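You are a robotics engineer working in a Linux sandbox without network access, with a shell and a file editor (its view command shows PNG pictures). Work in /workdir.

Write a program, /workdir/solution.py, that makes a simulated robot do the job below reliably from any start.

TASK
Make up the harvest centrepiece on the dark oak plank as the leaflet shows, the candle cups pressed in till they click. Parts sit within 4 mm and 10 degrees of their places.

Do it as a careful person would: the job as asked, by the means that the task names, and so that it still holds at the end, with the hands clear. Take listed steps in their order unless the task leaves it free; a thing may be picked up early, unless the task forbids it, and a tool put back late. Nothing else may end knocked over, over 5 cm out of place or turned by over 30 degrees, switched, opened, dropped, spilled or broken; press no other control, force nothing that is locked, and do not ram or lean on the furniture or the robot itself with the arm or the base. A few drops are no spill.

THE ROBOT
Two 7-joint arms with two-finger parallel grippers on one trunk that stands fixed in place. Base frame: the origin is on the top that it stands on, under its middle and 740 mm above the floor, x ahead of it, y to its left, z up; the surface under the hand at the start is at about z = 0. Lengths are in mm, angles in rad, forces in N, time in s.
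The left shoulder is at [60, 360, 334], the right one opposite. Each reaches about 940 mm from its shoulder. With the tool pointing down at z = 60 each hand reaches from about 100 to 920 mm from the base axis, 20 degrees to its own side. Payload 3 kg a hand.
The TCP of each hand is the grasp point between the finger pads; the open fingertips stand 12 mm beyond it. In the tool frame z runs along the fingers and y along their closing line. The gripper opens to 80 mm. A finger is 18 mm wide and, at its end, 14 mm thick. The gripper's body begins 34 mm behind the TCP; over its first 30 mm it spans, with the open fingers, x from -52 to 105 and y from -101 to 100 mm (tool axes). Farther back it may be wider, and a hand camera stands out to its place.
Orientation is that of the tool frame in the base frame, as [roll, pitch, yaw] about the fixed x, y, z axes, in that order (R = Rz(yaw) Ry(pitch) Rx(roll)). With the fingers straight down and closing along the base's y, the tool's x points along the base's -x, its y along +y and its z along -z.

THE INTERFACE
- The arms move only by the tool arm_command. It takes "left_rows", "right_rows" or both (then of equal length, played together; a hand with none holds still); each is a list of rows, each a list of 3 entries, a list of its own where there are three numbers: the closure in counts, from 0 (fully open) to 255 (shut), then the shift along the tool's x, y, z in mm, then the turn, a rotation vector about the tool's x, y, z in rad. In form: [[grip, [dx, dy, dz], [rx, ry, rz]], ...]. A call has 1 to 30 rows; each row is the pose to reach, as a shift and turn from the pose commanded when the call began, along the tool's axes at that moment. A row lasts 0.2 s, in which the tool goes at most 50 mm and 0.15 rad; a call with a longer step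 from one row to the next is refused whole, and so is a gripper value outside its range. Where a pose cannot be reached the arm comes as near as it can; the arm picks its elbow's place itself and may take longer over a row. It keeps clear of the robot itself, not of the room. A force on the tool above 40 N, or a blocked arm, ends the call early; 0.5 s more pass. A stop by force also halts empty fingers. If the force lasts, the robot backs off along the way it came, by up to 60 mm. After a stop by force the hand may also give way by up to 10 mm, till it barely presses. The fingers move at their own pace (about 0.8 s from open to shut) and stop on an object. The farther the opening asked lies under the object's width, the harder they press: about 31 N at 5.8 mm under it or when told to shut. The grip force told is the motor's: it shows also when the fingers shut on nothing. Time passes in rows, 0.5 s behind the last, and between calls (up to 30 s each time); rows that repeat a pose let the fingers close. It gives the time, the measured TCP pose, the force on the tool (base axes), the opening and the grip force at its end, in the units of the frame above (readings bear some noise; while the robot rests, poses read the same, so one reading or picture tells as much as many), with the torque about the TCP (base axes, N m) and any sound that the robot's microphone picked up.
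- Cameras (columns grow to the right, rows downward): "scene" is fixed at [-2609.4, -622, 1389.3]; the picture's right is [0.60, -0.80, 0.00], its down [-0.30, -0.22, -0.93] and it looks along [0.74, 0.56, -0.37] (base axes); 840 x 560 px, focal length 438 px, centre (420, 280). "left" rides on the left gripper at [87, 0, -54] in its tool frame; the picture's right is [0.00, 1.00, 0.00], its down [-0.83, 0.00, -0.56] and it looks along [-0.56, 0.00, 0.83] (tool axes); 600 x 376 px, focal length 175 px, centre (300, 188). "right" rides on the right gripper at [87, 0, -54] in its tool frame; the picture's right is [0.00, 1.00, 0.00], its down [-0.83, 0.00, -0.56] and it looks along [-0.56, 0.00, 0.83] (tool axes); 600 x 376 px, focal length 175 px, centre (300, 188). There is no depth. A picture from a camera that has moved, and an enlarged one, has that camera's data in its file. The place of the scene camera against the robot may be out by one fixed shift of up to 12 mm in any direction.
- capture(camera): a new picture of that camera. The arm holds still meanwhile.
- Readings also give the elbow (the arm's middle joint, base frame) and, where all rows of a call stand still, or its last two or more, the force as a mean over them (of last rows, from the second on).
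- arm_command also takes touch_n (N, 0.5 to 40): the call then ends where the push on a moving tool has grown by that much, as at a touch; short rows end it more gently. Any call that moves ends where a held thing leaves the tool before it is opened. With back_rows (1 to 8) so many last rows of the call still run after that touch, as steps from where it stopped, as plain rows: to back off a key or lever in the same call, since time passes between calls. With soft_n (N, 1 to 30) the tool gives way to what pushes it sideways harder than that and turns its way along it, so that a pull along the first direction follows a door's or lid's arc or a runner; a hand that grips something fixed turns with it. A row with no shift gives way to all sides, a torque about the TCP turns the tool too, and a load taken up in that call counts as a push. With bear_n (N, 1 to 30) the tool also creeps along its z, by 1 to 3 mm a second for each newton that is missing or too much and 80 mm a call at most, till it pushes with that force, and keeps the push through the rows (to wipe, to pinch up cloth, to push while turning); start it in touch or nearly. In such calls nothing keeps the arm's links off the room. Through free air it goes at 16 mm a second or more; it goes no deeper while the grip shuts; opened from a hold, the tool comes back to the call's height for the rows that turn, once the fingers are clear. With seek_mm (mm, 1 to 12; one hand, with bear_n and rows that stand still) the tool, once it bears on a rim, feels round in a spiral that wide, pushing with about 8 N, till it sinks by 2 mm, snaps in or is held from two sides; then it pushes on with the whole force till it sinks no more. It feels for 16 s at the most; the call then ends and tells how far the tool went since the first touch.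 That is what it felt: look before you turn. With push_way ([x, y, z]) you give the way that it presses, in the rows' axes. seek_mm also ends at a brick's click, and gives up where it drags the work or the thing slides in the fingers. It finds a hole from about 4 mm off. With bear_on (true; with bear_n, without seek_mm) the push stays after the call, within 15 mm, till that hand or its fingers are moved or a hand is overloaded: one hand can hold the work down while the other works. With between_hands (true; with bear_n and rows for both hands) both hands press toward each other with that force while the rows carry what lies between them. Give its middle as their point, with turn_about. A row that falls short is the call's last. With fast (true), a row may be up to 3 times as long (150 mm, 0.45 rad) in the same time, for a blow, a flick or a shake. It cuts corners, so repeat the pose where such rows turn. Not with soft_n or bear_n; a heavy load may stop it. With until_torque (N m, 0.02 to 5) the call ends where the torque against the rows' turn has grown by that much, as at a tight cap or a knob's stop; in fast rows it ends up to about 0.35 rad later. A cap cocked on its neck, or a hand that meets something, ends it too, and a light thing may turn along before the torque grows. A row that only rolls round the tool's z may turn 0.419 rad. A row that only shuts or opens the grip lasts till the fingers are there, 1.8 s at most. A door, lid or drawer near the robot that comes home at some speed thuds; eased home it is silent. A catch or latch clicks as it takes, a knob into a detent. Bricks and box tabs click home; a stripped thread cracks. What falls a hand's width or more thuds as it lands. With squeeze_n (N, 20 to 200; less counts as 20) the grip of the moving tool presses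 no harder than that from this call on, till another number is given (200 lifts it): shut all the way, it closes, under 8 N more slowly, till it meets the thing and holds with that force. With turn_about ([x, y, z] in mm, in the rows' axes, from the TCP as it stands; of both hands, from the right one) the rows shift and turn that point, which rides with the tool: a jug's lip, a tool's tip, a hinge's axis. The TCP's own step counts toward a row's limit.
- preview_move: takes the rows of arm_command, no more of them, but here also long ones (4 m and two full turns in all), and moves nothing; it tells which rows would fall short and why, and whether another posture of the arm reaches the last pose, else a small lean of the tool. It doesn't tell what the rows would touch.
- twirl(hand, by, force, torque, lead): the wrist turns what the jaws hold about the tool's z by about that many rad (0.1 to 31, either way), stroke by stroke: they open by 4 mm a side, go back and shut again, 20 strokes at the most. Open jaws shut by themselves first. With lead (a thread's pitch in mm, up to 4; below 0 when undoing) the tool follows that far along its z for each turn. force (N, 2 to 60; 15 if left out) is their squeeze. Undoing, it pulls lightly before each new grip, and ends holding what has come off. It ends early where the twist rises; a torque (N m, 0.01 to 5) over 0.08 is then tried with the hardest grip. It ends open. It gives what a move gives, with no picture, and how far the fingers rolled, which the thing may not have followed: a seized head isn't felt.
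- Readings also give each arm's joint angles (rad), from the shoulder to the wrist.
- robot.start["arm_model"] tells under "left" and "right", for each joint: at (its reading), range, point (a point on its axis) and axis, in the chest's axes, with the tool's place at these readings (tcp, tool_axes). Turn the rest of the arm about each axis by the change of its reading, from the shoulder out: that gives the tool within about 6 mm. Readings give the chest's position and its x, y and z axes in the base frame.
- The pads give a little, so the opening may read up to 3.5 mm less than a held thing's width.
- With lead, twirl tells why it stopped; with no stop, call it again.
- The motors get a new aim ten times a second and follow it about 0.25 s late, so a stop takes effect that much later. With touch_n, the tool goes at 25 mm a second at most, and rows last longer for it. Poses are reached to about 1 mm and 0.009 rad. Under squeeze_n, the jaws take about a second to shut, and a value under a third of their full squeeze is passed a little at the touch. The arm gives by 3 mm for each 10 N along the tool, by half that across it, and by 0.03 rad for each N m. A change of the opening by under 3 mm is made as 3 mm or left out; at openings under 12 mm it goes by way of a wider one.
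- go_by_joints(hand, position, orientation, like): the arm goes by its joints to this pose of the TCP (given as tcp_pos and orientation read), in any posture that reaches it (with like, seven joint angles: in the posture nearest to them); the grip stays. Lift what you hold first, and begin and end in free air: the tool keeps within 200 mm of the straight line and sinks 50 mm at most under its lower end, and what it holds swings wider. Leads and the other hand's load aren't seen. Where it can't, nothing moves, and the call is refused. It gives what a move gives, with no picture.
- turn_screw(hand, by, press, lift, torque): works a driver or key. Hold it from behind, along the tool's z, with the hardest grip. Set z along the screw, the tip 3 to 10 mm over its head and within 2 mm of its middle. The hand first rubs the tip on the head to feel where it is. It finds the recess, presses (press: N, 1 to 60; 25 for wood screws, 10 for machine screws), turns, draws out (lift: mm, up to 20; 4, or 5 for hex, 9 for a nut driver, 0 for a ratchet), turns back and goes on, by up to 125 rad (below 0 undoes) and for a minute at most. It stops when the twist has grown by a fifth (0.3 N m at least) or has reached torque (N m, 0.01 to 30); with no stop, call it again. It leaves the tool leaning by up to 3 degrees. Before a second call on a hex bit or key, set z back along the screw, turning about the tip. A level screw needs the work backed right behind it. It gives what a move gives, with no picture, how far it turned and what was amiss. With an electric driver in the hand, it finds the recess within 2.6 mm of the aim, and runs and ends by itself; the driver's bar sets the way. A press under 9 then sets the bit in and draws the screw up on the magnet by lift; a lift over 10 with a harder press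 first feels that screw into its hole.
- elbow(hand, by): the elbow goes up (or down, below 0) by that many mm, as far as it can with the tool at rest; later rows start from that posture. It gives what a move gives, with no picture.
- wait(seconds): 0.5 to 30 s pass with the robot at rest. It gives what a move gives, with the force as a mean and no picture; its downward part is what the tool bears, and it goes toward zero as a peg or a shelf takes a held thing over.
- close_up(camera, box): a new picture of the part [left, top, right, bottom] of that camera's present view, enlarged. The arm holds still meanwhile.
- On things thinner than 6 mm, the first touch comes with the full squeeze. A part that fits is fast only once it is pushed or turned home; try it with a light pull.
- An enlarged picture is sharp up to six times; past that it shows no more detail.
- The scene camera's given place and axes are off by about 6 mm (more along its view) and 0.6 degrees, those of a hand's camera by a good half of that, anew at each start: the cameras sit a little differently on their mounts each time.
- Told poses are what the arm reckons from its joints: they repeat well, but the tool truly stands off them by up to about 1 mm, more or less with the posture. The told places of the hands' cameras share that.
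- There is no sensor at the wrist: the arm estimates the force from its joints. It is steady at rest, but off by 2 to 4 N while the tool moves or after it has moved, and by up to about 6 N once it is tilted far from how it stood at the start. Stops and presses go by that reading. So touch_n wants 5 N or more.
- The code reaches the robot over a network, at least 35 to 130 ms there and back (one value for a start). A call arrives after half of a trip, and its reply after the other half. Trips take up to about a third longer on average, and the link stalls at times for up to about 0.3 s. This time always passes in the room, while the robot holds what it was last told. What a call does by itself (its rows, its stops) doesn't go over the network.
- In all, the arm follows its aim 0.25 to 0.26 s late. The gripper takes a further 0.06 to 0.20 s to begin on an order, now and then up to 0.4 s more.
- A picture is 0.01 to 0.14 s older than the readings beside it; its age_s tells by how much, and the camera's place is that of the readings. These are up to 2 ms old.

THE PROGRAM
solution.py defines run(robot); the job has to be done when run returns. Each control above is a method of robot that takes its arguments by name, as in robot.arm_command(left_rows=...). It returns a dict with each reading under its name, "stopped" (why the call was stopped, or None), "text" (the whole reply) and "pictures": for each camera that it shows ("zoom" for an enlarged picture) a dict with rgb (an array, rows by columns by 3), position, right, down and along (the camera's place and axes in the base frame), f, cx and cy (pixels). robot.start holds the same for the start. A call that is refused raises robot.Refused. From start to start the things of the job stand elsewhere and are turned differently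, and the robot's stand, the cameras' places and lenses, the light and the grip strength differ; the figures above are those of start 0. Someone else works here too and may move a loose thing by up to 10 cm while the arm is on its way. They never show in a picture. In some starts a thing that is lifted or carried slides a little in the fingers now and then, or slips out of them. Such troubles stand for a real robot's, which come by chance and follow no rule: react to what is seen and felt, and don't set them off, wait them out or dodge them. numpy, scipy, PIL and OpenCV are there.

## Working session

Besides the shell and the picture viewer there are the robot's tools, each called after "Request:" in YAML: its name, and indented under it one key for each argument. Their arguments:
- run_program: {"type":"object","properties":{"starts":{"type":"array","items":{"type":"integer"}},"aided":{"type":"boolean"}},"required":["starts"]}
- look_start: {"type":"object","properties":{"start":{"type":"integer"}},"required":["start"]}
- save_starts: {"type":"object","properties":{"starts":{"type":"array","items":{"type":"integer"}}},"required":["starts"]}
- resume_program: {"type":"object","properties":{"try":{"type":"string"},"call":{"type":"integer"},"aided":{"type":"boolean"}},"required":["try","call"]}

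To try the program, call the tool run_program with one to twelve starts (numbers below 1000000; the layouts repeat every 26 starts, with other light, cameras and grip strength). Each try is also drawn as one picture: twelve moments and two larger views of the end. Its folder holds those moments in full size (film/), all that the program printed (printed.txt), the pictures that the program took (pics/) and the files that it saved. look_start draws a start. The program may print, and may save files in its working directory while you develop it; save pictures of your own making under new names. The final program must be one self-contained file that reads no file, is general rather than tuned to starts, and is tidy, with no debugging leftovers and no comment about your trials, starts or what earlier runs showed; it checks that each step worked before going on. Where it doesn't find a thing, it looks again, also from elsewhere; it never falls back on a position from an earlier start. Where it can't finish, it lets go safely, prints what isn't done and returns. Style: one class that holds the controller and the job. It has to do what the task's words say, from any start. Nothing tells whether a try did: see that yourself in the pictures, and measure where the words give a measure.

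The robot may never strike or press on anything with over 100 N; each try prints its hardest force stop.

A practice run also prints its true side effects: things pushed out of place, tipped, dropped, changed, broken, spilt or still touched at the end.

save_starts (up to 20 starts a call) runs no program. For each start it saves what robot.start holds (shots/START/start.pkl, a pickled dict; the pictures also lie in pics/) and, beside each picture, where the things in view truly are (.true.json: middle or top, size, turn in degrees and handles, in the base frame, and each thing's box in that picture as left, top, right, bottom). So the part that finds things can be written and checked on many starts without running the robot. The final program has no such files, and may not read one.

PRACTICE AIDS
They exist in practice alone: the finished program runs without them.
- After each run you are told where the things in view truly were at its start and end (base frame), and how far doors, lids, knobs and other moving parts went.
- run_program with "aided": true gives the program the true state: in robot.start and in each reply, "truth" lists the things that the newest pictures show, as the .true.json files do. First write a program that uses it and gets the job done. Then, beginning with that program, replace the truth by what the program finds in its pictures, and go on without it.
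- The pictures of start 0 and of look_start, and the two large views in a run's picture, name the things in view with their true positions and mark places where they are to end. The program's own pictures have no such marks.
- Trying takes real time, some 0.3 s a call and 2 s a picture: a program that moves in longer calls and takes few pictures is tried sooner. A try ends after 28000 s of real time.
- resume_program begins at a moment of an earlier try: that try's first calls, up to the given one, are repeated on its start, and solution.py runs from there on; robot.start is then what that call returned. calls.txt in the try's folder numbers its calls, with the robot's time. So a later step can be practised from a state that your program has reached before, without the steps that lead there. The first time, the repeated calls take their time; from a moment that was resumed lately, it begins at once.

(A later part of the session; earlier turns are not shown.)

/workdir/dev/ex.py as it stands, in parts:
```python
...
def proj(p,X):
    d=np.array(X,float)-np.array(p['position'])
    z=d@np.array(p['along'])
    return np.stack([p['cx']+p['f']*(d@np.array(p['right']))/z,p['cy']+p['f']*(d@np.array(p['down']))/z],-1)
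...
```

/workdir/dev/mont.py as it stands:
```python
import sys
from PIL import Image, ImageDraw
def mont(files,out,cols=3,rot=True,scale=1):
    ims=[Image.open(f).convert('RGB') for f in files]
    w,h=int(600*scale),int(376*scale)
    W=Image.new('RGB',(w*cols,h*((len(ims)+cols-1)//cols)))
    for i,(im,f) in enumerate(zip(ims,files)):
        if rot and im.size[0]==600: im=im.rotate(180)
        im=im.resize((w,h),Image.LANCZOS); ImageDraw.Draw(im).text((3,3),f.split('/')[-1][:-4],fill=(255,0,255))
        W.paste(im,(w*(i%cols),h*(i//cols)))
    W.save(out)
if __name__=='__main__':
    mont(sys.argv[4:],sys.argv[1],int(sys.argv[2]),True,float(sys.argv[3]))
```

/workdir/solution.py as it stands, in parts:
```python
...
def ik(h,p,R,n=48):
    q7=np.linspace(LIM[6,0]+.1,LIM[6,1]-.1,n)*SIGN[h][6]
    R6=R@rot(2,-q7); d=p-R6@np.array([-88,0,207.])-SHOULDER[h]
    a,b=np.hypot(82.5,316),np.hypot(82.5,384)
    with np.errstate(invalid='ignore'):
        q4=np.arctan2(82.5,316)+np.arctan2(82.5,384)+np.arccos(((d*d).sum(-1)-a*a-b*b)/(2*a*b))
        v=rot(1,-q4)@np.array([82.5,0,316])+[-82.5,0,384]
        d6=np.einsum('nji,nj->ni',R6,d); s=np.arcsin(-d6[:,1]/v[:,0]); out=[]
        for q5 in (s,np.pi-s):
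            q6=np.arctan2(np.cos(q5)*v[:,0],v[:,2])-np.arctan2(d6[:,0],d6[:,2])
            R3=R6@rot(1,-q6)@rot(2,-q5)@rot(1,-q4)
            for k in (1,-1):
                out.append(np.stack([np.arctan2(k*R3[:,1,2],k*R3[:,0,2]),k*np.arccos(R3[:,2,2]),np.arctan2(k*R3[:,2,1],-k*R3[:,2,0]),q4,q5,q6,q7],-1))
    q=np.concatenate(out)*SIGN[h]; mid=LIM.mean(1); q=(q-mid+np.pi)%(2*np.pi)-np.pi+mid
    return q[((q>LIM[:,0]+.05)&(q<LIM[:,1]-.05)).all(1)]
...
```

Request:
run_program:
  starts: [24]

```text
start 24: the program ran to its end; ended at 40 s after 24 calls; force stops 0; side effects: none; picture: runs/006_start24/film.png
truly, at the start (base frame, mm): oak plank middle [332.0, 126.0, 23.0], turned -90.0 degrees; short candle middle [404.0, 455.0, 63.0], turned -113.0 degrees; tall candle middle [433.0, 525.0, 83.0], turned -113.0 degrees; short candle middle [376.0, 386.0, 63.0], turned -113.0 degrees; white gourd middle [293.0, -386.0, 30.0], turned 141.0 degrees; orange gourd middle [208.0, -8.0, 28.0], turned 17.0 degrees; green gourd middle [460.0, -242.0, 28.0], turned -22.0 degrees; striped gourd middle [206.0, -80.0, 31.0], turned 24.0 degrees; heather posy middle [463.0, -120.0, 14.0], turned 16.0 degrees; heather posy middle [129.0, -125.0, 14.0], turned 138.0 degrees; candle cup middle [229.0, 426.0, 21.0], turned -22.0 degrees; candle cup middle [188.0, 171.0, 21.0], turned -127.0 degrees; candle cup middle [456.0, 165.0, 21.0], turned -163.0 degrees; centrepiece leaflet middle [638.0, 10.0, 133.0], turned -94.0 degrees; candle block middle [372.0, 469.0, 17.0], turned -113.0 degrees; gourd block middle [325.0, -235.0, 17.0], turned -90.0 degrees
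truly, at the end (base frame, mm): oak plank middle [332.0, 126.0, 23.0], turned -90.0 degrees; short candle middle [404.0, 455.0, 63.0], turned -113.0 degrees; tall candle middle [433.0, 525.0, 83.0], turned -113.0 degrees; short candle middle [376.0, 386.0, 63.0], turned -113.0 degrees; white gourd middle [293.0, -386.0, 30.0], turned 141.0 degrees; orange gourd middle [208.0, -8.0, 28.0], turned 17.0 degrees; green gourd middle [460.0, -242.0, 28.0], turned -22.0 degrees; striped gourd middle [206.0, -80.0, 31.0], turned 24.0 degrees; heather posy middle [463.0, -120.0, 14.0], turned 16.0 degrees; heather posy middle [129.0, -125.0, 14.0], turned 138.0 degrees; candle cup middle [229.0, 426.0, 21.0], turned -22.0 degrees; candle cup middle [188.0, 171.0, 21.0], turned -127.0 degrees; candle cup middle [456.0, 165.0, 21.0], turned -163.0 degrees; centrepiece leaflet middle [638.0, 10.0, 133.0], turned -94.0 degrees; candle block middle [372.0, 469.0, 17.0], turned -113.0 degrees; gourd block middle [325.0, -235.0, 17.0], turned -90.0 degrees

left_ft_torque: [0.06, 0.22, 0.09]
left_opening: 80.0
left_grip_force: 0.2
left_joint angles: [0.188, -0.595, 0.202, 2.403, 0.115, 1.325, 0.328]
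left_elbow: [-51.0, 363.9, 641.0]
right_tcp_pos: [399.7, -199.8, 450.5]
right_orientation: [-3.14, 1.31, -1.57]
right_ft_force: [0.1, -0.6, -0.7]
right_ft_torque: [-0.17, 0.61, 0.12]
right_opening: 80.0
right_grip_force: 0.1
right_joint angles: [0.08, -0.637, -0.154, 2.662, 1.236, 1.454, -2.016]
right_elbow: [-60.9, -381.9, 637.1]
chest position: [-0.1, -0.0, 334.0]
chest axes: [[1.0, 0.0, 0.0], [0.0, 1.0, 0.0], [0.0, 0.0, 1.0]]
head pan, tilt: [0.037, 1.07]
goj left [ 0.188 -0.595  0.202  2.403  0.115  1.325  0.328] [ 0.56 -0.58 -0.1   2.41 -0.05  1.32 -1.08] [-0.01  -0.001  0.009  0.002  0.006 -0.001 -0.008] dt 3.0 1.5 err [-0.4  0.   0.4] fk [-0.1 -0.3 -0.4] None
goj left [ 0.548 -0.586 -0.087  2.407 -0.049  1.318 -1.087] [ 0.1  -0.61  0.27  2.4   0.16  1.33  1.86] [-0.009 -0.004  0.009  0.     0.001  0.    -0.005] dt 5.3 2.3 err [-0.2  0.1  0.2] fk [-0.1 -0.2  0.2] None
goj left [ 0.091 -0.611  0.283  2.403  0.161  1.332  1.854] [ 0.04 -0.57 -0.18  2.7   1.43  1.61 -2.14] [ 0.036 -0.008 -0.028  0.003 -0.007 -0.022  0.002] dt 6.3 3.3 err [-0.2 -0.1 -0.1] fk [-0.3 -0.3  0.2] None
goj left [ 0.075 -0.578 -0.208  2.705  1.422  1.592 -2.135] [-0.28 -0.71  0.56  2.39  0.36  1.39  0.1 ] [ 0.005  0.003 -0.002 -0.001 -0.005 -0.004  0.005] dt 3.9 1.9 err [ 0.3 -0.4 -0.3] fk [0.5 0.2 0.6] None
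[-0.262, -0.698, 0.585, 2.484, 0.377, 1.288, 0.096]
[-0.251, -0.668, 0.62, 2.564, 0.398, 1.178, 0.099]
[-0.262, -0.627, 0.672, 2.637, 0.429, 1.061, 0.089]
[-0.26, -0.628, 0.672, 2.634, 0.429, 1.065, 0.093]
goj right [ 0.08  -0.635 -0.154  2.662  1.236  1.454 -2.014] [ 0.02  0.05  0.03  2.08  0.66  1.85 -2.49] [ 0.039  0.001 -0.04  -0.001  0.001  0.001  0.001] dt 2.2 1.0 err [ 0.3  0.4 -0.2] fk [ 0.2 -0.6  0.2] None
goj left [-0.26  -0.628  0.672  2.635  0.429  1.065  0.093] [-0.93 -0.92 -0.1   2.79 -0.08  1.28 -0.96] [ 0.031 -0.005 -0.029  0.001 -0.021 -0.     0.021] dt 2.5 1.2 err [-0.2  0.1 -0.1] fk [0.  0.3 0.3] None
goj right [ 0.065  0.047 -0.007  2.077  0.665  1.848 -2.489] [ 0.69  0.38  0.04  1.7   0.64  1.67 -2.37] [-0.035 -0.001  0.042  0.003 -0.011 -0.008  0.009] dt 2.0 1.0 err [-0.3  0.1 -0.2] fk [-0.3  0.1  0.2] None
```

```bash
cd /workdir; python3 dev/mont.py v/a.png 3 1 $(ls runs/006_start24/pics/*.png | grep -v 000_ | sed -n '1p;3,9p;11p')
```

```text
(no output)
```

View /workdir/v/a.png

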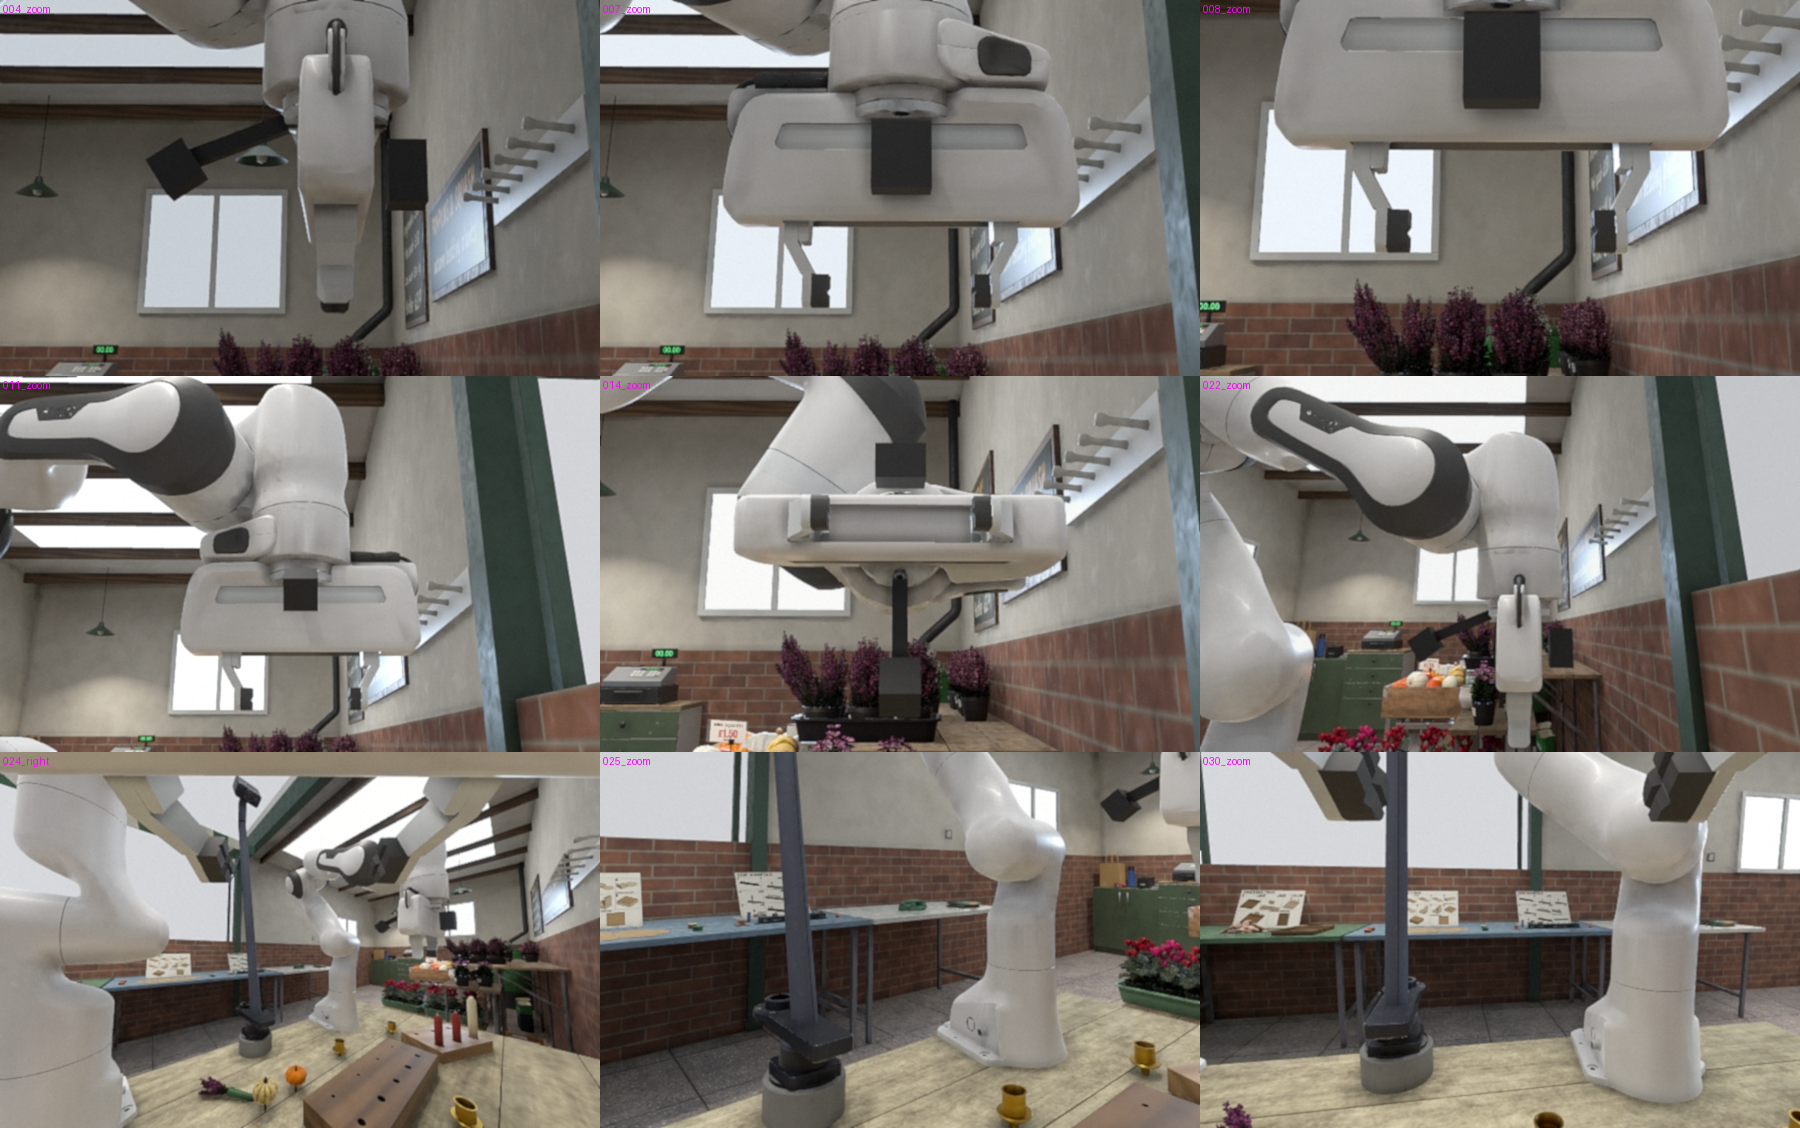

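```bash
cd /workdir; cat > dev/rect.py <<'EOF'
import json,numpy as np,cv2,sys
sys.path.insert(0,'/workdir/dev')
from ex import *
def load(f):
    p=json.load(open(f+'.json')); p['rgb']=cv2.imread(f+'.png')[...,::-1].copy(); return p
def rect(p,o,a,b,ra,rb,s,g=10):
    u,v=np.meshgrid(np.arange(ra[0],ra[1],1/s),np.arange(rb[1],rb[0],-1/s))
    P=np.array(o)+u[...,None]*np.array(a)+v[...,None]*np.array(b)
    q=(proj(p,P)-.5).astype(np.float32); im=cv2.remap(p['rgb'],q[...,0],q[...,1],cv2.INTER_CUBIC); ov=im.copy()
    for x in range(int(np.ceil(ra[0]/g))*g,ra[1],g):
        X=int((x-ra[0])*s); cv2.line(ov,(X,0),(X,9999),(0,255,255) if x else (255,0,0),1)
        if x%(2*g)==0: cv2.putText(im,str(x),(X,10),0,.35,(255,0,255),1); cv2.putText(ov,str(x),(X,10),0,.35,(255,0,255),1)
    for y in range(int(np.ceil(rb[0]/g))*g,rb[1],g):
        Y=int((rb[1]-y)*s); cv2.line(ov,(0,Y),(9999,Y),(0,255,255) if y else (255,0,0),1)
        if y%(2*g)==0: cv2.putText(im,str(y),(0,Y),0,.35,(255,0,255),1); cv2.putText(ov,str(y),(0,Y),0,.35,(255,0,255),1)
    return cv2.addWeighted(im,.7,ov,.3,0)
def hcat(L):
    h=max(i.shape[0] for i in L); return np.hstack([np.pad(i,((0,h-i.shape[0]),(0,4),(0,0))) for i in L])
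def vcat(L):
    w=max(i.shape[1] for i in L); return np.vstack([np.pad(i,((0,4),(0,w-i.shape[1]),(0,0))) for i in L])
if __name__=='__main__':
    d='runs/006_start24/pics/'
    A=hcat([rect(load(d+'004_zoom'),[400,200,420],[-1,0,0],[0,0,1],(-70,130),(-20,150),2.6),
    rect(load(d+'007_zoom'),[400,200,420],[1,0,0],[0,0,1],(-120,120),(-20,150),2.6),
    rect(load(d+'011_zoom'),[400,200,420],[-1,0,0],[0,0,1],(-120,220),(-20,320),1.3,20)])
    B=hcat([rect(load(d+'025_zoom'),[0,0,0],[1,0,0],[0,0,1],(-200,100),(-20,400),1,20),
    rect(load(d+'030_zoom'),[-70,0,0],[0,1,0],[0,0,1],(-100,100),(-20,400),1,20),
    rect(load(d+'025_zoom'),[60,360,0],[.85,.53,0],[0,0,1],(-160,160),(-20,400),1,20),
    rect(load(d+'008_zoom'),[400,200,420],[1,0,0],[0,0,1],(-80,80),(-20,60),4.5,5)])
    cv2.imwrite('v/a.png',vcat([A,B])[...,::-1])
EOF
python3 dev/rect.py
```

```text
(no output)
```

View /workdir/v/a.png

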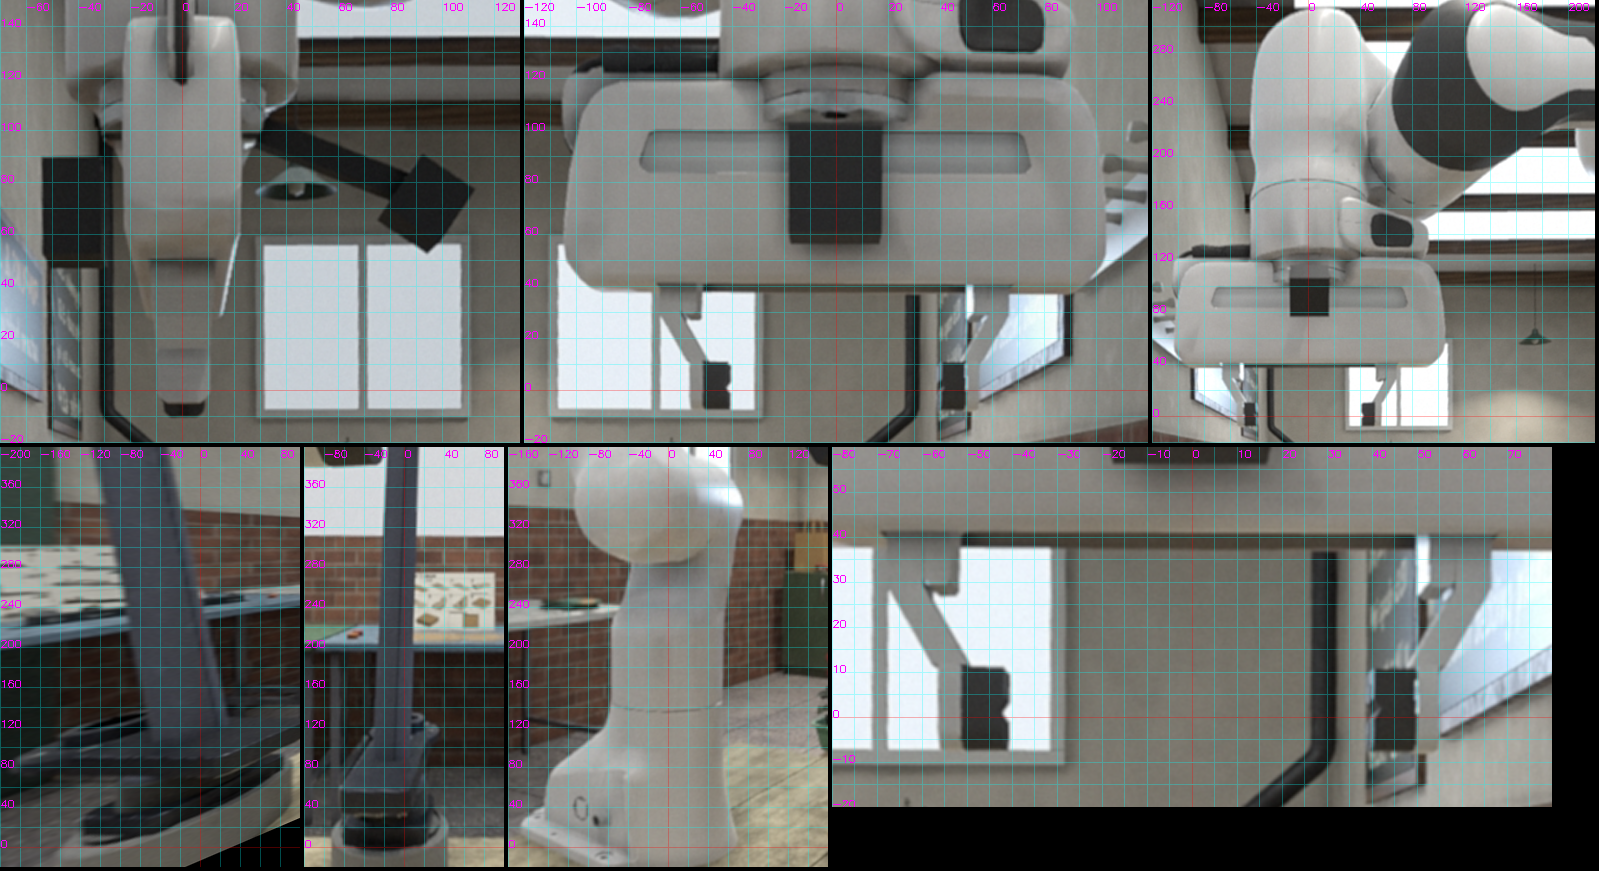

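```bash
cd /workdir; mkdir -p src; cat > src/10_geometry.py <<'EOF'
import itertools
from types import SimpleNamespace

import cv2
import numpy as np
from scipy.optimize import least_squares, minimize
from scipy.spatial.transform import Rotation

# ---------------------------------------------------------------- geometry (mm, rad)

X, Y, Z = np.eye(3)
DOWN = np.diag([-1.0, 1.0, -1.0])
norm = np.linalg.norm


def unit(v):
    return v / norm(v, axis=-1, keepdims=True)


def rot(axis, angle):
    """Rotation matrices about the x, y or z axis (0, 1, 2)."""
    angle = np.asarray(angle, float)
    i, j = (axis + 1) % 3, (axis + 2) % 3
    R = np.zeros(angle.shape + (3, 3))
    R[..., axis, axis] = 1
    R[..., i, i] = R[..., j, j] = np.cos(angle)
    R[..., j, i] = np.sin(angle)
    R[..., i, j] = -np.sin(angle)
    return R


def turn(vector):
    return Rotation.from_rotvec(vector).as_matrix()


def frame_along(axis):
    """Some right-handed frame whose z is the given axis."""
    side = unit(np.cross(X if abs(axis[2]) > 0.95 else Z, axis))
    return np.column_stack([np.cross(side, axis), side, axis])


def degrees_between(a, b):
    return np.degrees(np.arccos(np.clip(np.sum(unit(a) * unit(b), axis=-1), -1, 1)))


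def tool_axes(yaw, pitch=0.0):
    """The tool pointing down, then leant away from its camera and yawed (degrees)."""
    return rot(2, np.radians(yaw)) @ rot(1, -np.radians(pitch)) @ DOWN


def solid(centre, half, axes=np.eye(3), rounding=0.0):
    """A box (three half sizes) or a cylinder (radius, half height) with rounded edges."""
    return SimpleNamespace(centre=np.asarray(centre, float), axes=axes, rounding=rounding,
                           half=np.asarray(half, float) - rounding)


def distance_to(body, points):
    local = np.abs((points - body.centre) @ body.axes)
    if len(body.half) == 2:
        local = np.stack([np.hypot(local[..., 0], local[..., 1]), local[..., 2]], -1)
    over = np.moveaxis(local - body.half, -1, 0).copy()
    outside = np.sqrt((np.maximum(over, 0) ** 2).sum(0))
    return outside + np.minimum(over.max(0), 0) - body.rounding


def clearance(balls, solids):
    """The least gap between each set of balls (..., n, xyzr) and the solids."""
    gap = np.full(balls.shape[:-2], 200.0)
    flat = balls.reshape(-1, 4)
    middle = (flat[:, :3].min(0) + flat[:, :3].max(0)) / 2
    reach = (norm(flat[:, :3] - middle, axis=1) + flat[:, 3]).max()
    for body in solids:
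        if distance_to(body, middle) - reach < gap.max():
            gaps = distance_to(body, flat[:, :3]) - flat[:, 3]
            gap = np.minimum(gap, gaps.reshape(balls.shape[:-1]).min(-1))
    return gap


def gap_between(a, b):
    """The least gap between two sets of balls."""
    pa, pb = a[..., :3], np.swapaxes(b[..., :3], -1, -2)
    square = (pa ** 2).sum(-1, keepdims=True) + (pb ** 2).sum(-2, keepdims=True) - 2 * pa @ pb
    return (np.sqrt(np.abs(square)) - a[..., 3:] - b[..., None, :, 3]).min((-1, -2))


def carried(balls, p, R):
    """Balls given in a frame (or in many), in the base frame."""
    centres = balls[:, :3] @ np.swapaxes(R, -1, -2) + np.asarray(p)[..., None, :]
    return np.concatenate([centres, np.broadcast_to(balls[:, 3:], centres.shape[:-1] + (1,))], -1)


# ---------------------------------------------------------------- the robot's build

HANDS = ("left", "right")
OTHER = {"left": "right", "right": "left"}
SIDE = {"left": 1, "right": -1}
LIMITS = np.array([[-2.862, 2.862], [-1.727, 1.727], [-2.862, 2.862], [0.105, 3.036],
                   [-2.862, 2.862], [-0.575, 3.124], [-3.647, 2.076]])
UPPER_ARM = np.array([82.5, 0, 316])
FOREARM = np.array([-82.5, 0, 384])
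WRIST = np.array([-88.0, 0, 207])
REST = np.array([-0.8, -0.6, 0.0, 2.2, 0.0, 1.55, -0.8])

# Balls that cover the links of the right arm, each in its joint's frame; the left is its mirror image.
LINK_BALLS = [np.array(balls, float) for balls in (
    [(0, 0, -290, 75), (0, 0, -220, 62), (0, 0, -150, 62), (0, -35, -75, 64), (0, -60, 0, 68), (0, 60, 0, 68)],
    [(0, 35, 75, 64), (0, 0, 140, 60), (0, 0, 195, 58)],
    [(0, 0, 245, 60), (45, 35, 285, 60), (82.5, 55, 316, 60)],
    [(0, -55, 0, 60), (-45, -35, 35, 60), (-82.5, 0, 85, 60)],
    [(0, 0, -255, 58), (0, 15, -205, 60), (0, 65, -150, 44), (0, 80, -100, 42), (0, 80, -50, 46), (0, 72, 0, 58)],
    [(0, -10, 0, 54), (-45, 0, 0, 52), (-88, 0, -42, 50), (-88, 0, 0, 50), (-88, 0, 40, 48)])]
BENCH = solid((0, 0, -500), (3000, 3000, 500))
WALL = solid((1280, 0, 0), (500, 3000, 3000))
MAST = [solid((40, 0, 30), (50, 30)), solid((0, 0, 80), (85, 28, 30)),
        solid((-50, 0, 500), (40, 28, 450), rot(1, -0.14))]


def shoulder(hand):
    return np.array([60.0, 360.0 * SIDE[hand], 334.0])


def mirror(hand):
    return np.array([-SIDE[hand], 1] * 3 + [-SIDE[hand]])


def joint_frames(hand, q):
    """Origin and axes of the frame behind each joint; the last one is the tool's."""
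    q = np.asarray(q) * mirror(hand)
    p, R, frames = shoulder(hand), np.eye(3), []
    for i in range(7):
        p = p + R @ {3: UPPER_ARM, 4: FOREARM, 6: WRIST}.get(i, np.zeros(3))
        R = R @ rot(1 if i % 2 else 2, q[..., i])
        frames.append((p, R))
    return frames


def postures(hand, p, R, rolls=None, spare=0.08):
    """All joint angles that give a tool pose, for a range of angles of the last joint."""
    q7 = (np.linspace(*LIMITS[6], 90) if rolls is None else rolls) * mirror(hand)[6]
    R6 = R @ rot(2, -q7)
    reach = p - R6 @ WRIST - shoulder(hand)
    a, b = norm(UPPER_ARM), norm(FOREARM)
    found = []
    with np.errstate(invalid="ignore", divide="ignore"):
        q4 = (np.radians(degrees_between(UPPER_ARM, FOREARM))
              + np.arccos(((reach ** 2).sum(-1) - a * a - b * b) / (2 * a * b)))
        v = rot(1, -q4) @ UPPER_ARM + FOREARM
        w = np.einsum("nji,nj->ni", R6, reach)
        twist = np.arcsin(-w[:, 1] / v[:, 0])
        for q5 in (twist, np.pi - twist):
            q6 = np.arctan2(np.cos(q5) * v[:, 0], v[:, 2]) - np.arctan2(w[:, 0], w[:, 2])
            S = R6 @ rot(1, -q6) @ rot(2, -q5) @ rot(1, -q4)
            for k in (1, -1):
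                found.append(np.stack([np.arctan2(k * S[:, 1, 2], k * S[:, 0, 2]), k * np.arccos(S[:, 2, 2]),
                                       np.arctan2(k * S[:, 2, 1], -k * S[:, 2, 0]), q4, q5, q6, q7], -1))
        middle = LIMITS.mean(1)
        q = (np.concatenate(found) * mirror(hand) - middle + np.pi) % (2 * np.pi) - np.pi + middle
        return q[joint_room(q).min(-1) > spare]


def joint_room(q):
    return np.minimum(q - LIMITS[:, 0], LIMITS[:, 1] - q)


def follow(hand, q, shift):
    """The postures into which a straight shift of the tool leads, and by how much each misses."""
    start, R = joint_frames(hand, q)[-1]
    steps = int(norm(shift) / 30) + 1
    for k in range(1, steps + 3):
        frames = joint_frames(hand, q)
        p, now = frames[-1]
        axes = [F[..., 1 if i % 2 else 2] * mirror(hand)[i] for i, (_, F) in enumerate(frames)]
        J = np.stack([np.concatenate([np.cross(a, p - o) / 300, a], -1) for a, (o, _) in zip(axes, frames)], -1)
        miss = start + shift * min(1, k / steps) - p
        error = np.concatenate([miss / 300, np.cross(now, R, axis=-2).sum(-1) / 2], -1)
        Jt = np.swapaxes(J, -1, -2)
        q = q + (Jt @ np.linalg.solve(J @ Jt + 1e-3 * np.eye(6), error[..., None]))[..., 0]
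    return q, norm(miss, axis=-1)


def awkwardness(hand, q):
    """Low for postures with the elbow high, the arm unwound and the joints far from their ends."""
    elbow = joint_frames(hand, q)[3][0]
    return (6 * (np.maximum(0.45 - joint_room(q), 0) ** 2).sum(-1) + (660 - elbow[..., 2]) / 250
            + 0.12 * (q[..., 0] ** 2 + 2 * q[..., 2] ** 2 + q[..., 4] ** 2) + 4 * np.maximum(1.0 - q[..., 3], 0))


def finger_balls(opening):
    balls = [(x, y, z, 3) for x in (-6, 0, 6) for y in (3, 11) for z in (9, 3, -3)]
    balls += [(x, y, z, 4) for x in (-6.5, 6.5) for z, outer in ((-10, 14), (-17, 18), (-24, 22), (-31, 22))
              for y in (6, outer)]
    one = np.array(balls, float) + (0, opening / 2, 0, 0)
    return np.vstack([one, one * (1, -1, 1, 1)])


def palm_balls():
    """The gripper's body, the box on its back, the camera on its stalk and the last link."""
    balls = [(x, y, -42, 8) for x in (-9, 9) for y in np.linspace(-93, 93, 17)]
    balls += [(0, y, z, r) for z, r in ((-62, 22), (-84, 25), (-106, 24)) for y in np.linspace(-82, 82, 9)]
    balls += [(-46, y, z, 6) for y in (-10, 0, 10) for z in (-50, -60, -70, -80)]
    balls += [(x, y, z, 6) for x, z in ((80, -62), (90, -55), (100, -72), (90, -79)) for y in (-10, 10)]
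    balls += [(-32, 0, -58, 15), (90, 0, -67, 16), (70, 0, -78, 9), (55, 0, -84, 9), (40, 0, -90, 9),
              (0, 0, -95, 34), (0, 0, -135, 50), (0, 62, -132, 30), (0, -62, -132, 30)]
    return np.array(balls, float)


PALM = palm_balls()


def link_balls(hand, q):
    frames = joint_frames(hand, q)
    return np.concatenate([carried(balls * (1, -SIDE[hand], 1, 1), p, R)
                           for balls, (p, R) in zip(LINK_BALLS, frames)], -2)


EOF
cat > src/40_motion.py <<'EOF'
# ---------------------------------------------------------------- the controller and the job

class Centrepiece:
    def __init__(self, robot):
        self.robot = robot
        self.state = robot.start
        self.random = np.random.default_rng(0)
        self.grip = {hand: 0 for hand in HANDS}
        self.held = {hand: None for hand in HANDS}
        self.mount = {hand: np.zeros(6) for hand in HANDS}
        self.tint = {}
        self.boards = {}
        self.leaflet = None
        self.parts = []

    # ------------------------------------------------------------ readings and plain moves

    def pose(self, hand):
        return (np.array(self.state[hand + "_tcp_pos"], float),
                Rotation.from_euler("xyz", self.state[hand + "_orientation"]).as_matrix())

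    def joints(self, hand):
        return np.array(self.state[hand + "_joint angles"], float)

    def opening(self, hand):
        return self.state[hand + "_opening"]

    def force(self, hand):
        return np.array(self.state.get(hand + "_mean force", self.state[hand + "_ft_force"]), float)

    def shift(self, hand, by, step=25.0, rest=0, **options):
        """Move the tool in a straight line; tell whether it went all the way."""
        p, R = self.pose(hand)
        count = int(np.clip(np.ceil(norm(by) / step), 1, 30 - rest))
        rows = [[self.grip[hand], (R.T @ by * min(1, k / count)).tolist(), [0, 0, 0]]
                for k in range(1, count + rest + 1)]
        self.state = self.robot.arm_command(**{hand + "_rows": rows}, **options)
        return not self.state["stopped"] and norm(self.pose(hand)[0] - p - by) < 2.5

    def set_jaws(self, hand, opening, rest=0, **options):
        self.grip[hand] = int(round(255 * (1 - np.clip(opening / 80, 0, 1))))
        self.shift(hand, np.zeros(3), rest=rest, **options)

    # ------------------------------------------------------------ keeping clear

    def obstacles(self, without=None):
        solids = [BENCH, WALL, *MAST]
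        solids += [board_solid(name, place) for name, place in self.boards.items()]
        if self.leaflet is not None:
            solids += leaflet_solids(self.leaflet)
        for part in self.parts:
            if part is not without and part.tip is not None:
                solids += part_solids(part)
        return solids

    def tool_balls(self, hand):
        balls = [PALM, finger_balls(self.opening(hand))[::3]]
        if self.held[hand]:
            balls.append(part_balls(self.held[hand]))
        return np.vstack(balls)

    def arm_balls(self, hand, q=None):
        q = self.joints(hand) if q is None else q
        return np.vstack([link_balls(hand, q), carried(self.tool_balls(hand), *joint_frames(hand, q)[-1])])

    def room(self, hand, q, solids, other, with_tool=True):
        """The least gap that postures leave to the things, the other arm's balls and the arm itself."""
        links = link_balls(hand, q)
        tool = carried(self.tool_balls(hand), *joint_frames(hand, q)[-1])
        moving = np.concatenate([links[..., 6:, :], tool], -2)
        gap = clearance(moving if with_tool else links[..., 6:, :], solids)
        return np.minimum.reduce([gap, clearance(moving, MAST) - 5, gap_between(moving, other[other[:, 3] > 8]) - 15,
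                                  gap_between(moving[..., 13:, :], links[..., :9, :]) - 5,
                                  gap_between(tool, links[..., 15:19, :]) + 15])

    def best_posture(self, hand, p, R, other=None, near=None, need=25.0):
        """An easy posture that holds the tool at a pose in free air, with its cost; else None."""
        q = postures(hand, p, R)
        if not len(q):
            return None
        near = self.joints(hand) if near is None else near
        other = self.arm_balls(OTHER[hand]) if other is None else other
        cost = awkwardness(hand, q) + 0.3 * norm(q - near, axis=1)
        order = np.argsort(cost)[:48:2]
        free = order[self.room(hand, q[order], self.obstacles(), other) > need]
        return (q[free[0]], cost[free[0]]) if len(free) else None

    def route(self, hand, goal, margin):
        """Postures that lead to the goal by free, straight joint moves (two trees grown together)."""
        start, solids, other = self.joints(hand), self.obstacles(), self.arm_balls(OTHER[hand])
        ends = np.array([start, goal])
        end_room = self.room(hand, ends, solids, other)

        def advance(a, b):
            q = np.linspace(a, b, int(np.abs(b - a).max() / 0.04) + 2)
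            need = np.minimum(margin, (end_room - 3 + 25 * norm(q[:, None] - ends, axis=2)).min(1))
            blocked = np.flatnonzero(self.room(hand, q, solids, other) < need)
            return (q[max(blocked[0] - 2, 0)], False) if len(blocked) else (b, True)

        def grow(tree, target):
            branch = min(tree, key=lambda way: norm(way[-1] - target))
            q, arrived = advance(branch[-1], target)
            if arrived or norm(q - branch[-1]) > 0.1:
                branch = branch + [q]
                tree.append(branch)
            return branch, arrived

        if advance(start, goal)[1]:
            return [goal]
        trees = [[[start]], [[goal]]]
        for k in range(400):
            around = self.random.dirichlet((1, 1, 0.7)) @ np.array([start, goal, REST])
            sample = around + self.random.normal(size=7) * min(0.25 + k / 150, 1.0)
            out, _ = grow(trees[k % 2], np.clip(sample, LIMITS[:, 0] + 0.2, LIMITS[:, 1] - 0.2))
            back, joined = grow(trees[1 - k % 2], out[-1])
            if joined:
                way = (out + back[-2::-1])[::-1 if k % 2 else 1]
                short, i = [], 0
                while i < len(way) - 1:
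                    i = next(j for j in range(len(way) - 1, i, -1) if j == i + 1 or advance(way[i], way[j])[1])
                    short.append(way[i])
                return short
        return None

    def swing(self, hand, goal):
        """One straight joint move, in pieces that keep the tool near a straight line."""
        q = np.linspace(self.joints(hand), goal, 21)
        path, axes = joint_frames(hand, q)[-1]
        if (norm(path - np.linspace(path[0], path[-1], 21), axis=1).max() > 150
                or path[:, 2].min() < min(path[0, 2], path[-1, 2]) - 35):
            return self.swing(hand, q[10]) and self.swing(hand, goal)
        R = axes[-1]
        yaw = np.arctan2(R[1, 0], R[0, 0])
        level = rot(2, -yaw) @ R
        angles = [np.arctan2(-level[1, 2], level[1, 1]), np.arctan2(-level[2, 0], level[0, 0]), yaw]
        self.state = self.robot.go_by_joints(hand=hand, position=path[-1].tolist(),
                                             orientation=[float(a) for a in angles], like=goal.tolist())
        if self.state["stopped"] or np.abs(self.joints(hand) - goal).max() > 0.15: dbg("SWING", hand, self.state["stopped"], goal, self.joints(hand) - goal)  #DBG
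        return not self.state["stopped"] and norm(self.pose(hand)[0] - path[-1]) < 5

    def travel(self, hand, goal):
        """Take the arm to a posture through free air; tell whether it got there."""
        if np.abs(self.joints(hand) - goal).max() < 0.004:
            return True
        for margin in (35, 50, 20):
            way = self.route(hand, goal, margin)
            if not way: dbg("NO ROUTE", hand, margin, self.joints(hand), goal)  #DBG
            try:
                if way and all(self.swing(hand, q) for q in way):
                    return True
            except self.robot.Refused:
                dbg("REFUSED", hand, sys.exc_info()[1], self.joints(hand), way)  #DBG
                continue
        return False

    def park(self, hand):
        return np.abs(self.joints(hand) - REST).max() < 0.1 or self.travel(hand, REST)

    # ------------------------------------------------------------ taking pictures

    def picture(self, hand, box=CLEAR_VIEW):
        shot = self.robot.close_up(camera=hand, box=[float(v) for v in box])["pictures"]["zoom"]
        axes = np.column_stack([shot["right"], shot["down"], shot["along"]])
        view = SimpleNamespace(hand=hand, rgb=shot["rgb"], f=shot["f"],
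                               centre=np.array([shot["cx"], shot["cy"]]) - 0.5,
                               told=(np.array(shot["position"], float), Rotation.from_matrix(axes).as_matrix()))
        return remount(view, self.mount[hand])

    def picture_of(self, hand, points, border):
        """An enlarged picture of the points and so many mm around them."""
        camera = camera_on(*self.pose(hand))
        pixels = project(camera, np.atleast_2d(points)[:, None] + border * np.vstack([camera.R.T, -camera.R.T]))
        low, high = pixels.min((0, 1)), pixels.max((0, 1))
        half = PICTURE / 2 * np.clip(((high - low) / PICTURE).max(), 1 / 6, 1)
        middle = np.clip((low + high) / 2, half, PICTURE - half)
        return self.picture(hand, np.concatenate([middle - half, middle + half]))

    def settle(self):
        self.state = self.robot.wait(seconds=0.5)

    def aim_camera(self, hand, target, eye, yaws=(0, 45, -45, 90, -90, 135, -135), pitches=(-25, 0, 20)):
        """Bring the hand's camera to the eye point, with the target in the clear part of its picture."""
        options = []
        for yaw, pitch in itertools.product(yaws, pitches):
            R = tool_axes(yaw, pitch)
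            p = eye - R @ CAMERA_AT
            column, row = project(camera_on(p, R), target)
            if abs(column - 300) < 130 and 50 < row < 200:
                found = self.best_posture(hand, p, R)
                if found:
                    options.append(found)
        return bool(options) and self.travel(hand, min(options, key=lambda option: option[1])[0])

EOF
cat > src/20_things.py <<'EOF'
# ---------------------------------------------------------------- the kit

BOARDS = {"plank": (340, 120, 45), "gourd block": (224, 144, 34), "candle block": (216, 130, 34)}


def board_solid(name, place):
    half = np.array(BOARDS[name]) / 2
    return solid((place[0], place[1], half[2]), half, rot(2, place[2]))


LEAFLET_LEAN = 0.47


def leaflet_solids(place):
    axes = rot(2, place[2]) @ rot(1, LEAFLET_LEAN)
    foot = np.array([place[0], place[1], 0])
    return [solid(foot + axes @ (10, 0, 148), (14, 215, 152), axes),
            solid(foot + rot(2, place[2]) @ (160, 0, 130), (40, 215, 130), rot(2, place[2]))]


CAMERA_AT = np.array([87.0, 0, -54])
CAMERA_AXES = rot(1, -0.598) @ rot(2, np.pi / 2)
PICTURE = np.array([600.0, 376.0])
CLEAR_VIEW = (108, 0, 492, 240)


def camera_on(p, R):
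    return SimpleNamespace(p=p + R @ CAMERA_AT, R=R @ CAMERA_AXES, f=174.7, centre=PICTURE / 2)


def remount(view, error):
    """Correct a picture's told camera pose by the error of that camera's mount."""
    p, R = view.told
    view.p, view.R = p + R @ error[:3], R @ turn(error[3:])
    return view


def project(view, points):
    local = (points - view.p) @ view.R
    return view.centre + view.f * local[..., :2] / np.maximum(local[..., 2:], 1.0)


EOF
cat > dev/dbg.py <<'EOF'
import sys, time, pickle
import numpy as np
np.set_printoptions(precision=2, suppress=True, linewidth=200)
_T0 = time.time(); _N = [0]
def dbg(*a):
    print("[%4d]" % (time.time() - _T0), *[round(float(v), 2) if isinstance(v, (float, np.floating)) else v for v in a], flush=True)
def dump(name, obj):
    _N[0] += 1
    pickle.dump(obj, open("d%03d_%s.pkl" % (_N[0], name), "wb"))
    return _N[0]
EOF
cat > dev/collect.py <<'EOF'
def part_solids(p): return [solid(p.tip,(25,p.h))]
def run(robot):
    c=Centrepiece(robot); T={}
    def upd(tr):
        for t in tr:
            if not any(k[0]==t['name'] and norm(np.array(k[1])-t['centre'])<8 for k in T): T[t['name'],tuple(t['centre'])]=t
    upd(robot.start['truth'])
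    for h in HANDS: c.shift(h,Z*(400-c.pose(h)[0][2]),step=40)
    for h in HANDS: dbg('park',c.park(h))
    S=[]
    for h in HANDS:
        for y,x in ((570,350),(350,390),(120,330)):
            eye=np.array([x,SIDE[h]*y,480.]); R=tool_axes(0,-20)
            f=c.best_posture(h,eye-R@CAMERA_AT,R); c.travel(h,f[0]); S.append(c.picture(h)); c.settle(); upd(c.state['truth'])
        c.park(h)
    dbg('survey')
    for t in T.values():
        n=t['name'].replace('oak ',''); ce=np.array(t['centre']); a=np.radians(t['yaw'])
        if n in BOARDS: c.boards[n]=np.array([ce[0],ce[1],a])
        elif 'leaflet' in n: a+=np.pi/2; c.leaflet=np.array([ce[0]-96*np.cos(a),ce[1]-96*np.sin(a),a])
        else: c.parts.append(SimpleNamespace(tip=ce,h=t['size'][2]/2))
    C=[];V=[]
    P=np.array([*c.boards['plank'][:2],45])
    for h in HANDS:
        for yaw,off in ((0,(-20,0,300)),(80,(60,-130,270)),(-80,(60,130,270)),(-150*SIDE[h],(170,40*SIDE[h],270))):
            ok=c.aim_camera(h,P,P+off,yaws=(yaw,yaw-20,yaw+20))
            if ok:
                c.settle()
                C.append(c.picture_of(h,P+np.array([[x,y,0] for x in(-140,140) for y in (-35,35)])@rot(2,c.boards['plank'][2]).T,15))
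            else: dbg('no calib',h,yaw)
        L=[t for t in T.values() if t['size'][0]<50 and (t['centre'][1]>0)==(h=='left')]
        for t in L:
            if t['name']=='short candle' and any(v[0]['name']==t['name'] for v in V): continue
            ce=np.array(t['centre']); vs=[]
            for az in (0,120,240):
                for daz,tl in ((0,32),(30,32),(-30,32),(0,15)):
                    d=rot(2,np.radians(az+daz))@rot(1,np.radians(tl))@Z
                    if c.aim_camera(h,ce,ce+320*d):
                        vs.append(c.picture_of(h,ce,t['size'][2]/2+25)); break
            V.append((t,vs)); dbg(t['name'],len(vs))
        c.park(h)
    pickle.dump(dict(T=list(T.values()),S=S,C=C,V=V),open('data.pkl','wb'))
EOF
cat dev/dbg.py src/10_geometry.py src/20_things.py src/40_motion.py dev/collect.py > solution.py; python3 -c "
import solution as s; print(s.CAMERA_AXES.T, s.joint_frames('left',s.REST)[-1], len(s.PALM))"; df -h /workdir | tail -1
```

```text
[[ 0.    1.    0.  ]
 [-0.83  0.   -0.56]
 [-0.56  0.    0.83]] (array([312.32, 619.8 , 504.91]), array([[-1.  , -0.  , -0.01],
       [ 0.  ,  1.  , -0.01],
       [ 0.01, -0.01, -1.  ]])) 90
/dev/vda        252G  1.5G   80G   2% /
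```

Request:
run_program:
  starts: [24,12]
  aided: true

```text
start 24: the program ran to its end; ended at 199 s after 134 calls; force stops 0; side effects: none; picture: runs/007_start24/film.png
truly, at the start (base frame, mm): oak plank middle [332.0, 126.0, 23.0], turned -90.0 degrees; short candle middle [404.0, 455.0, 63.0], turned -113.0 degrees; tall candle middle [433.0, 525.0, 83.0], turned -113.0 degrees; short candle middle [376.0, 386.0, 63.0], turned -113.0 degrees; white gourd middle [293.0, -386.0, 30.0], turned 141.0 degrees; orange gourd middle [208.0, -8.0, 28.0], turned 17.0 degrees; green gourd middle [460.0, -242.0, 28.0], turned -22.0 degrees; striped gourd middle [206.0, -80.0, 31.0], turned 24.0 degrees; heather posy middle [463.0, -120.0, 14.0], turned 16.0 degrees; heather posy middle [129.0, -125.0, 14.0], turned 138.0 degrees; candle cup middle [229.0, 426.0, 21.0], turned -22.0 degrees; candle cup middle [188.0, 171.0, 21.0], turned -127.0 degrees; candle cup middle [456.0, 165.0, 21.0], turned -163.0 degrees; centrepiece leaflet middle [638.0, 10.0, 133.0], turned -94.0 degrees; candle block middle [372.0, 469.0, 17.0], turned -113.0 degrees; gourd block middle [325.0, -235.0, 17.0], turned -90.0 degrees
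truly, at the end (base frame, mm): oak plank middle [332.0, 126.0, 23.0], turned -90.0 degrees; short candle middle [404.0, 455.0, 63.0], turned -113.0 degrees; tall candle middle [433.0, 525.0, 83.0], turned -113.0 degrees; short candle middle [376.0, 386.0, 63.0], turned -113.0 degrees; white gourd middle [293.0, -386.0, 30.0], turned 141.0 degrees; orange gourd middle [208.0, -8.0, 28.0], turned 17.0 degrees; green gourd middle [460.0, -242.0, 28.0], turned -22.0 degrees; striped gourd middle [206.0, -80.0, 31.0], turned 24.0 degrees; heather posy middle [463.0, -120.0, 14.0], turned 16.0 degrees; heather posy middle [129.0, -125.0, 14.0], turned 138.0 degrees; candle cup middle [188.0, 171.0, 21.0], turned -127.0 degrees; candle cup middle [456.0, 165.0, 21.0], turned -163.0 degrees
[   2] park True
[   3] park True
[  18] survey
[  34] short candle 3
[  35] SWING left None [ 0.14  0.08 -0.24  2.17 -0.53  0.92 -1.33] [-0.15  0.    0.16 -0.01 -0.01  0.01  0.01]
[  39] tall candle 3
[  43] candle cup 3
[  52] candle cup 3
[  59] candle cup 3
[  81] white gourd 3
[  87] SWING right None [ 0.46 -0.06  0.46  2.68  0.07  1.17  0.94] [-0.15 -0.01  0.15  0.    0.01  0.   -0.01]
[  88] orange gourd 3
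[  97] green gourd 3
[ 102] striped gourd 3
[ 109] heather posy 3
[ 116] heather posy 3
[ 126] corner post 3

start 12: the program ran to its end; ended at 190 s after 135 calls; force stops 0; side effects: none; picture: runs/007_start12/film.png
truly, at the start (base frame, mm): oak plank middle [182.0, 165.0, 23.0], turned 3.0 degrees; short candle middle [327.0, 427.0, 63.0], turned -89.0 degrees; tall candle middle [325.0, 502.0, 83.0], turned -89.0 degrees; short candle middle [328.0, 352.0, 63.0], turned -89.0 degrees; white gourd middle [332.0, -392.0, 30.0], turned -53.0 degrees; orange gourd middle [155.0, -157.0, 28.0], turned -77.0 degrees; green gourd middle [255.0, -67.0, 20.0], turned -156.0 degrees; striped gourd middle [369.0, 26.0, 31.0], turned -72.0 degrees; heather posy middle [178.0, 30.0, 14.0], turned -3.0 degrees; heather posy middle [418.0, -336.0, 14.0], turned 137.0 degrees; candle cup middle [404.0, 355.0, 21.0], turned -140.0 degrees; candle cup middle [260.0, 310.0, 39.0], turned -137.0 degrees; centrepiece leaflet middle [584.0, 188.0, 133.0], turned -85.0 degrees; candle block middle [292.0, 426.0, 17.0], turned -89.0 degrees
truly, at the end (base frame, mm): oak plank middle [182.0, 165.0, 23.0], turned 3.0 degrees; short candle middle [327.0, 427.0, 63.0], turned -89.0 degrees; tall candle middle [325.0, 502.0, 83.0], turned -89.0 degrees; short candle middle [328.0, 352.0, 63.0], turned -89.0 degrees; white gourd middle [332.0, -392.0, 30.0], turned -53.0 degrees; orange gourd middle [155.0, -157.0, 28.0], turned -77.0 degrees; green gourd middle [255.0, -67.0, 20.0], turned -156.0 degrees; striped gourd middle [369.0, 26.0, 31.0], turned -72.0 degrees; heather posy middle [178.0, 30.0, 14.0], turned -3.0 degrees; heather posy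 middle [418.0, -336.0, 14.0], turned 137.0 degrees; candle cup middle [404.0, 355.0, 21.0], turned -140.0 degrees; candle cup middle [260.0, 310.0, 39.0], turned -137.0 degrees
[   1] park True
[   3] park True
[  18] survey
[  35] short candle 3
[  39] tall candle 3
[  44] striped gourd 3
[  50] heather posy 3
[  60] candle cup 3
[  66] candle cup 3
[  71] candle cup 3
[  92] white gourd 3
[ 101] orange gourd 3
[ 108] green gourd 3
[ 114] heather posy 3
[ 120] corner post 3
```

```bash
cd /workdir; sed -i 's/, flush=True)/, file=open("log.txt", "a"), flush=True)/' dev/dbg.py; cat > dev/show.py <<'EOF'
import pickle,sys,numpy as np,cv2
sys.path.insert(0,'/workdir/dev')
from rect import hcat,vcat
def grid(ims,n,out,s=1):
    ims=[cv2.resize(i,None,fx=s,fy=s,interpolation=cv2.INTER_AREA) for i in ims]
    cv2.imwrite(out,vcat([hcat(ims[i:i+n]) for i in range(0,len(ims),n)])[...,::-1])
EOF
python3 -c "
import sys; sys.path.insert(0,'dev')
from show import *
d=pickle.load(open('runs/007_start12/data.pkl','rb'))
for t in d['T']:
    if 'post' in t['name'] or 'cup' in t['name']: print(t)
print([t['name'] for t in d['T']])
grid([v.rgb[::-1,::-1] for v in d['S']+d['C'][:3]],3,'v/a.png',.95)
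"
```

```text
{'name': 'candle cup', 'centre': [404.0, 355.0, 21.0], 'size': [42.0, 42.0, 42.0], 'yaw': -140.0, 'tilt': 0, 'foot_top_z': [0.0, 42.0]}
{'name': 'candle cup', 'centre': [260.0, 310.0, 39.0], 'size': [42.0, 42.0, 42.0], 'yaw': -137.0, 'tilt': 4, 'foot_top_z': [16.0, 62.0]}
{'name': 'candle cup', 'centre': [174.0, 572.0, 21.0], 'size': [42.0, 42.0, 42.0], 'yaw': -167.0, 'tilt': 0, 'foot_top_z': [0.0, 42.0]}
{'name': 'corner post', 'centre': [380.0, -804.0, 42.0], 'size': [28.0, 28.0, 83.0], 'yaw': 0.0, 'tilt': 0, 'foot_top_z': [0.0, 83.0]}
['oak plank', 'short candle', 'tall candle', 'short candle', 'white gourd', 'orange gourd', 'green gourd', 'striped gourd', 'heather posy', 'heather posy', 'candle cup', 'candle cup', 'centrepiece leaflet', 'candle block', 'candle cup', 'price slate', 'corner post', 'slotted block', 'gourd block']
```

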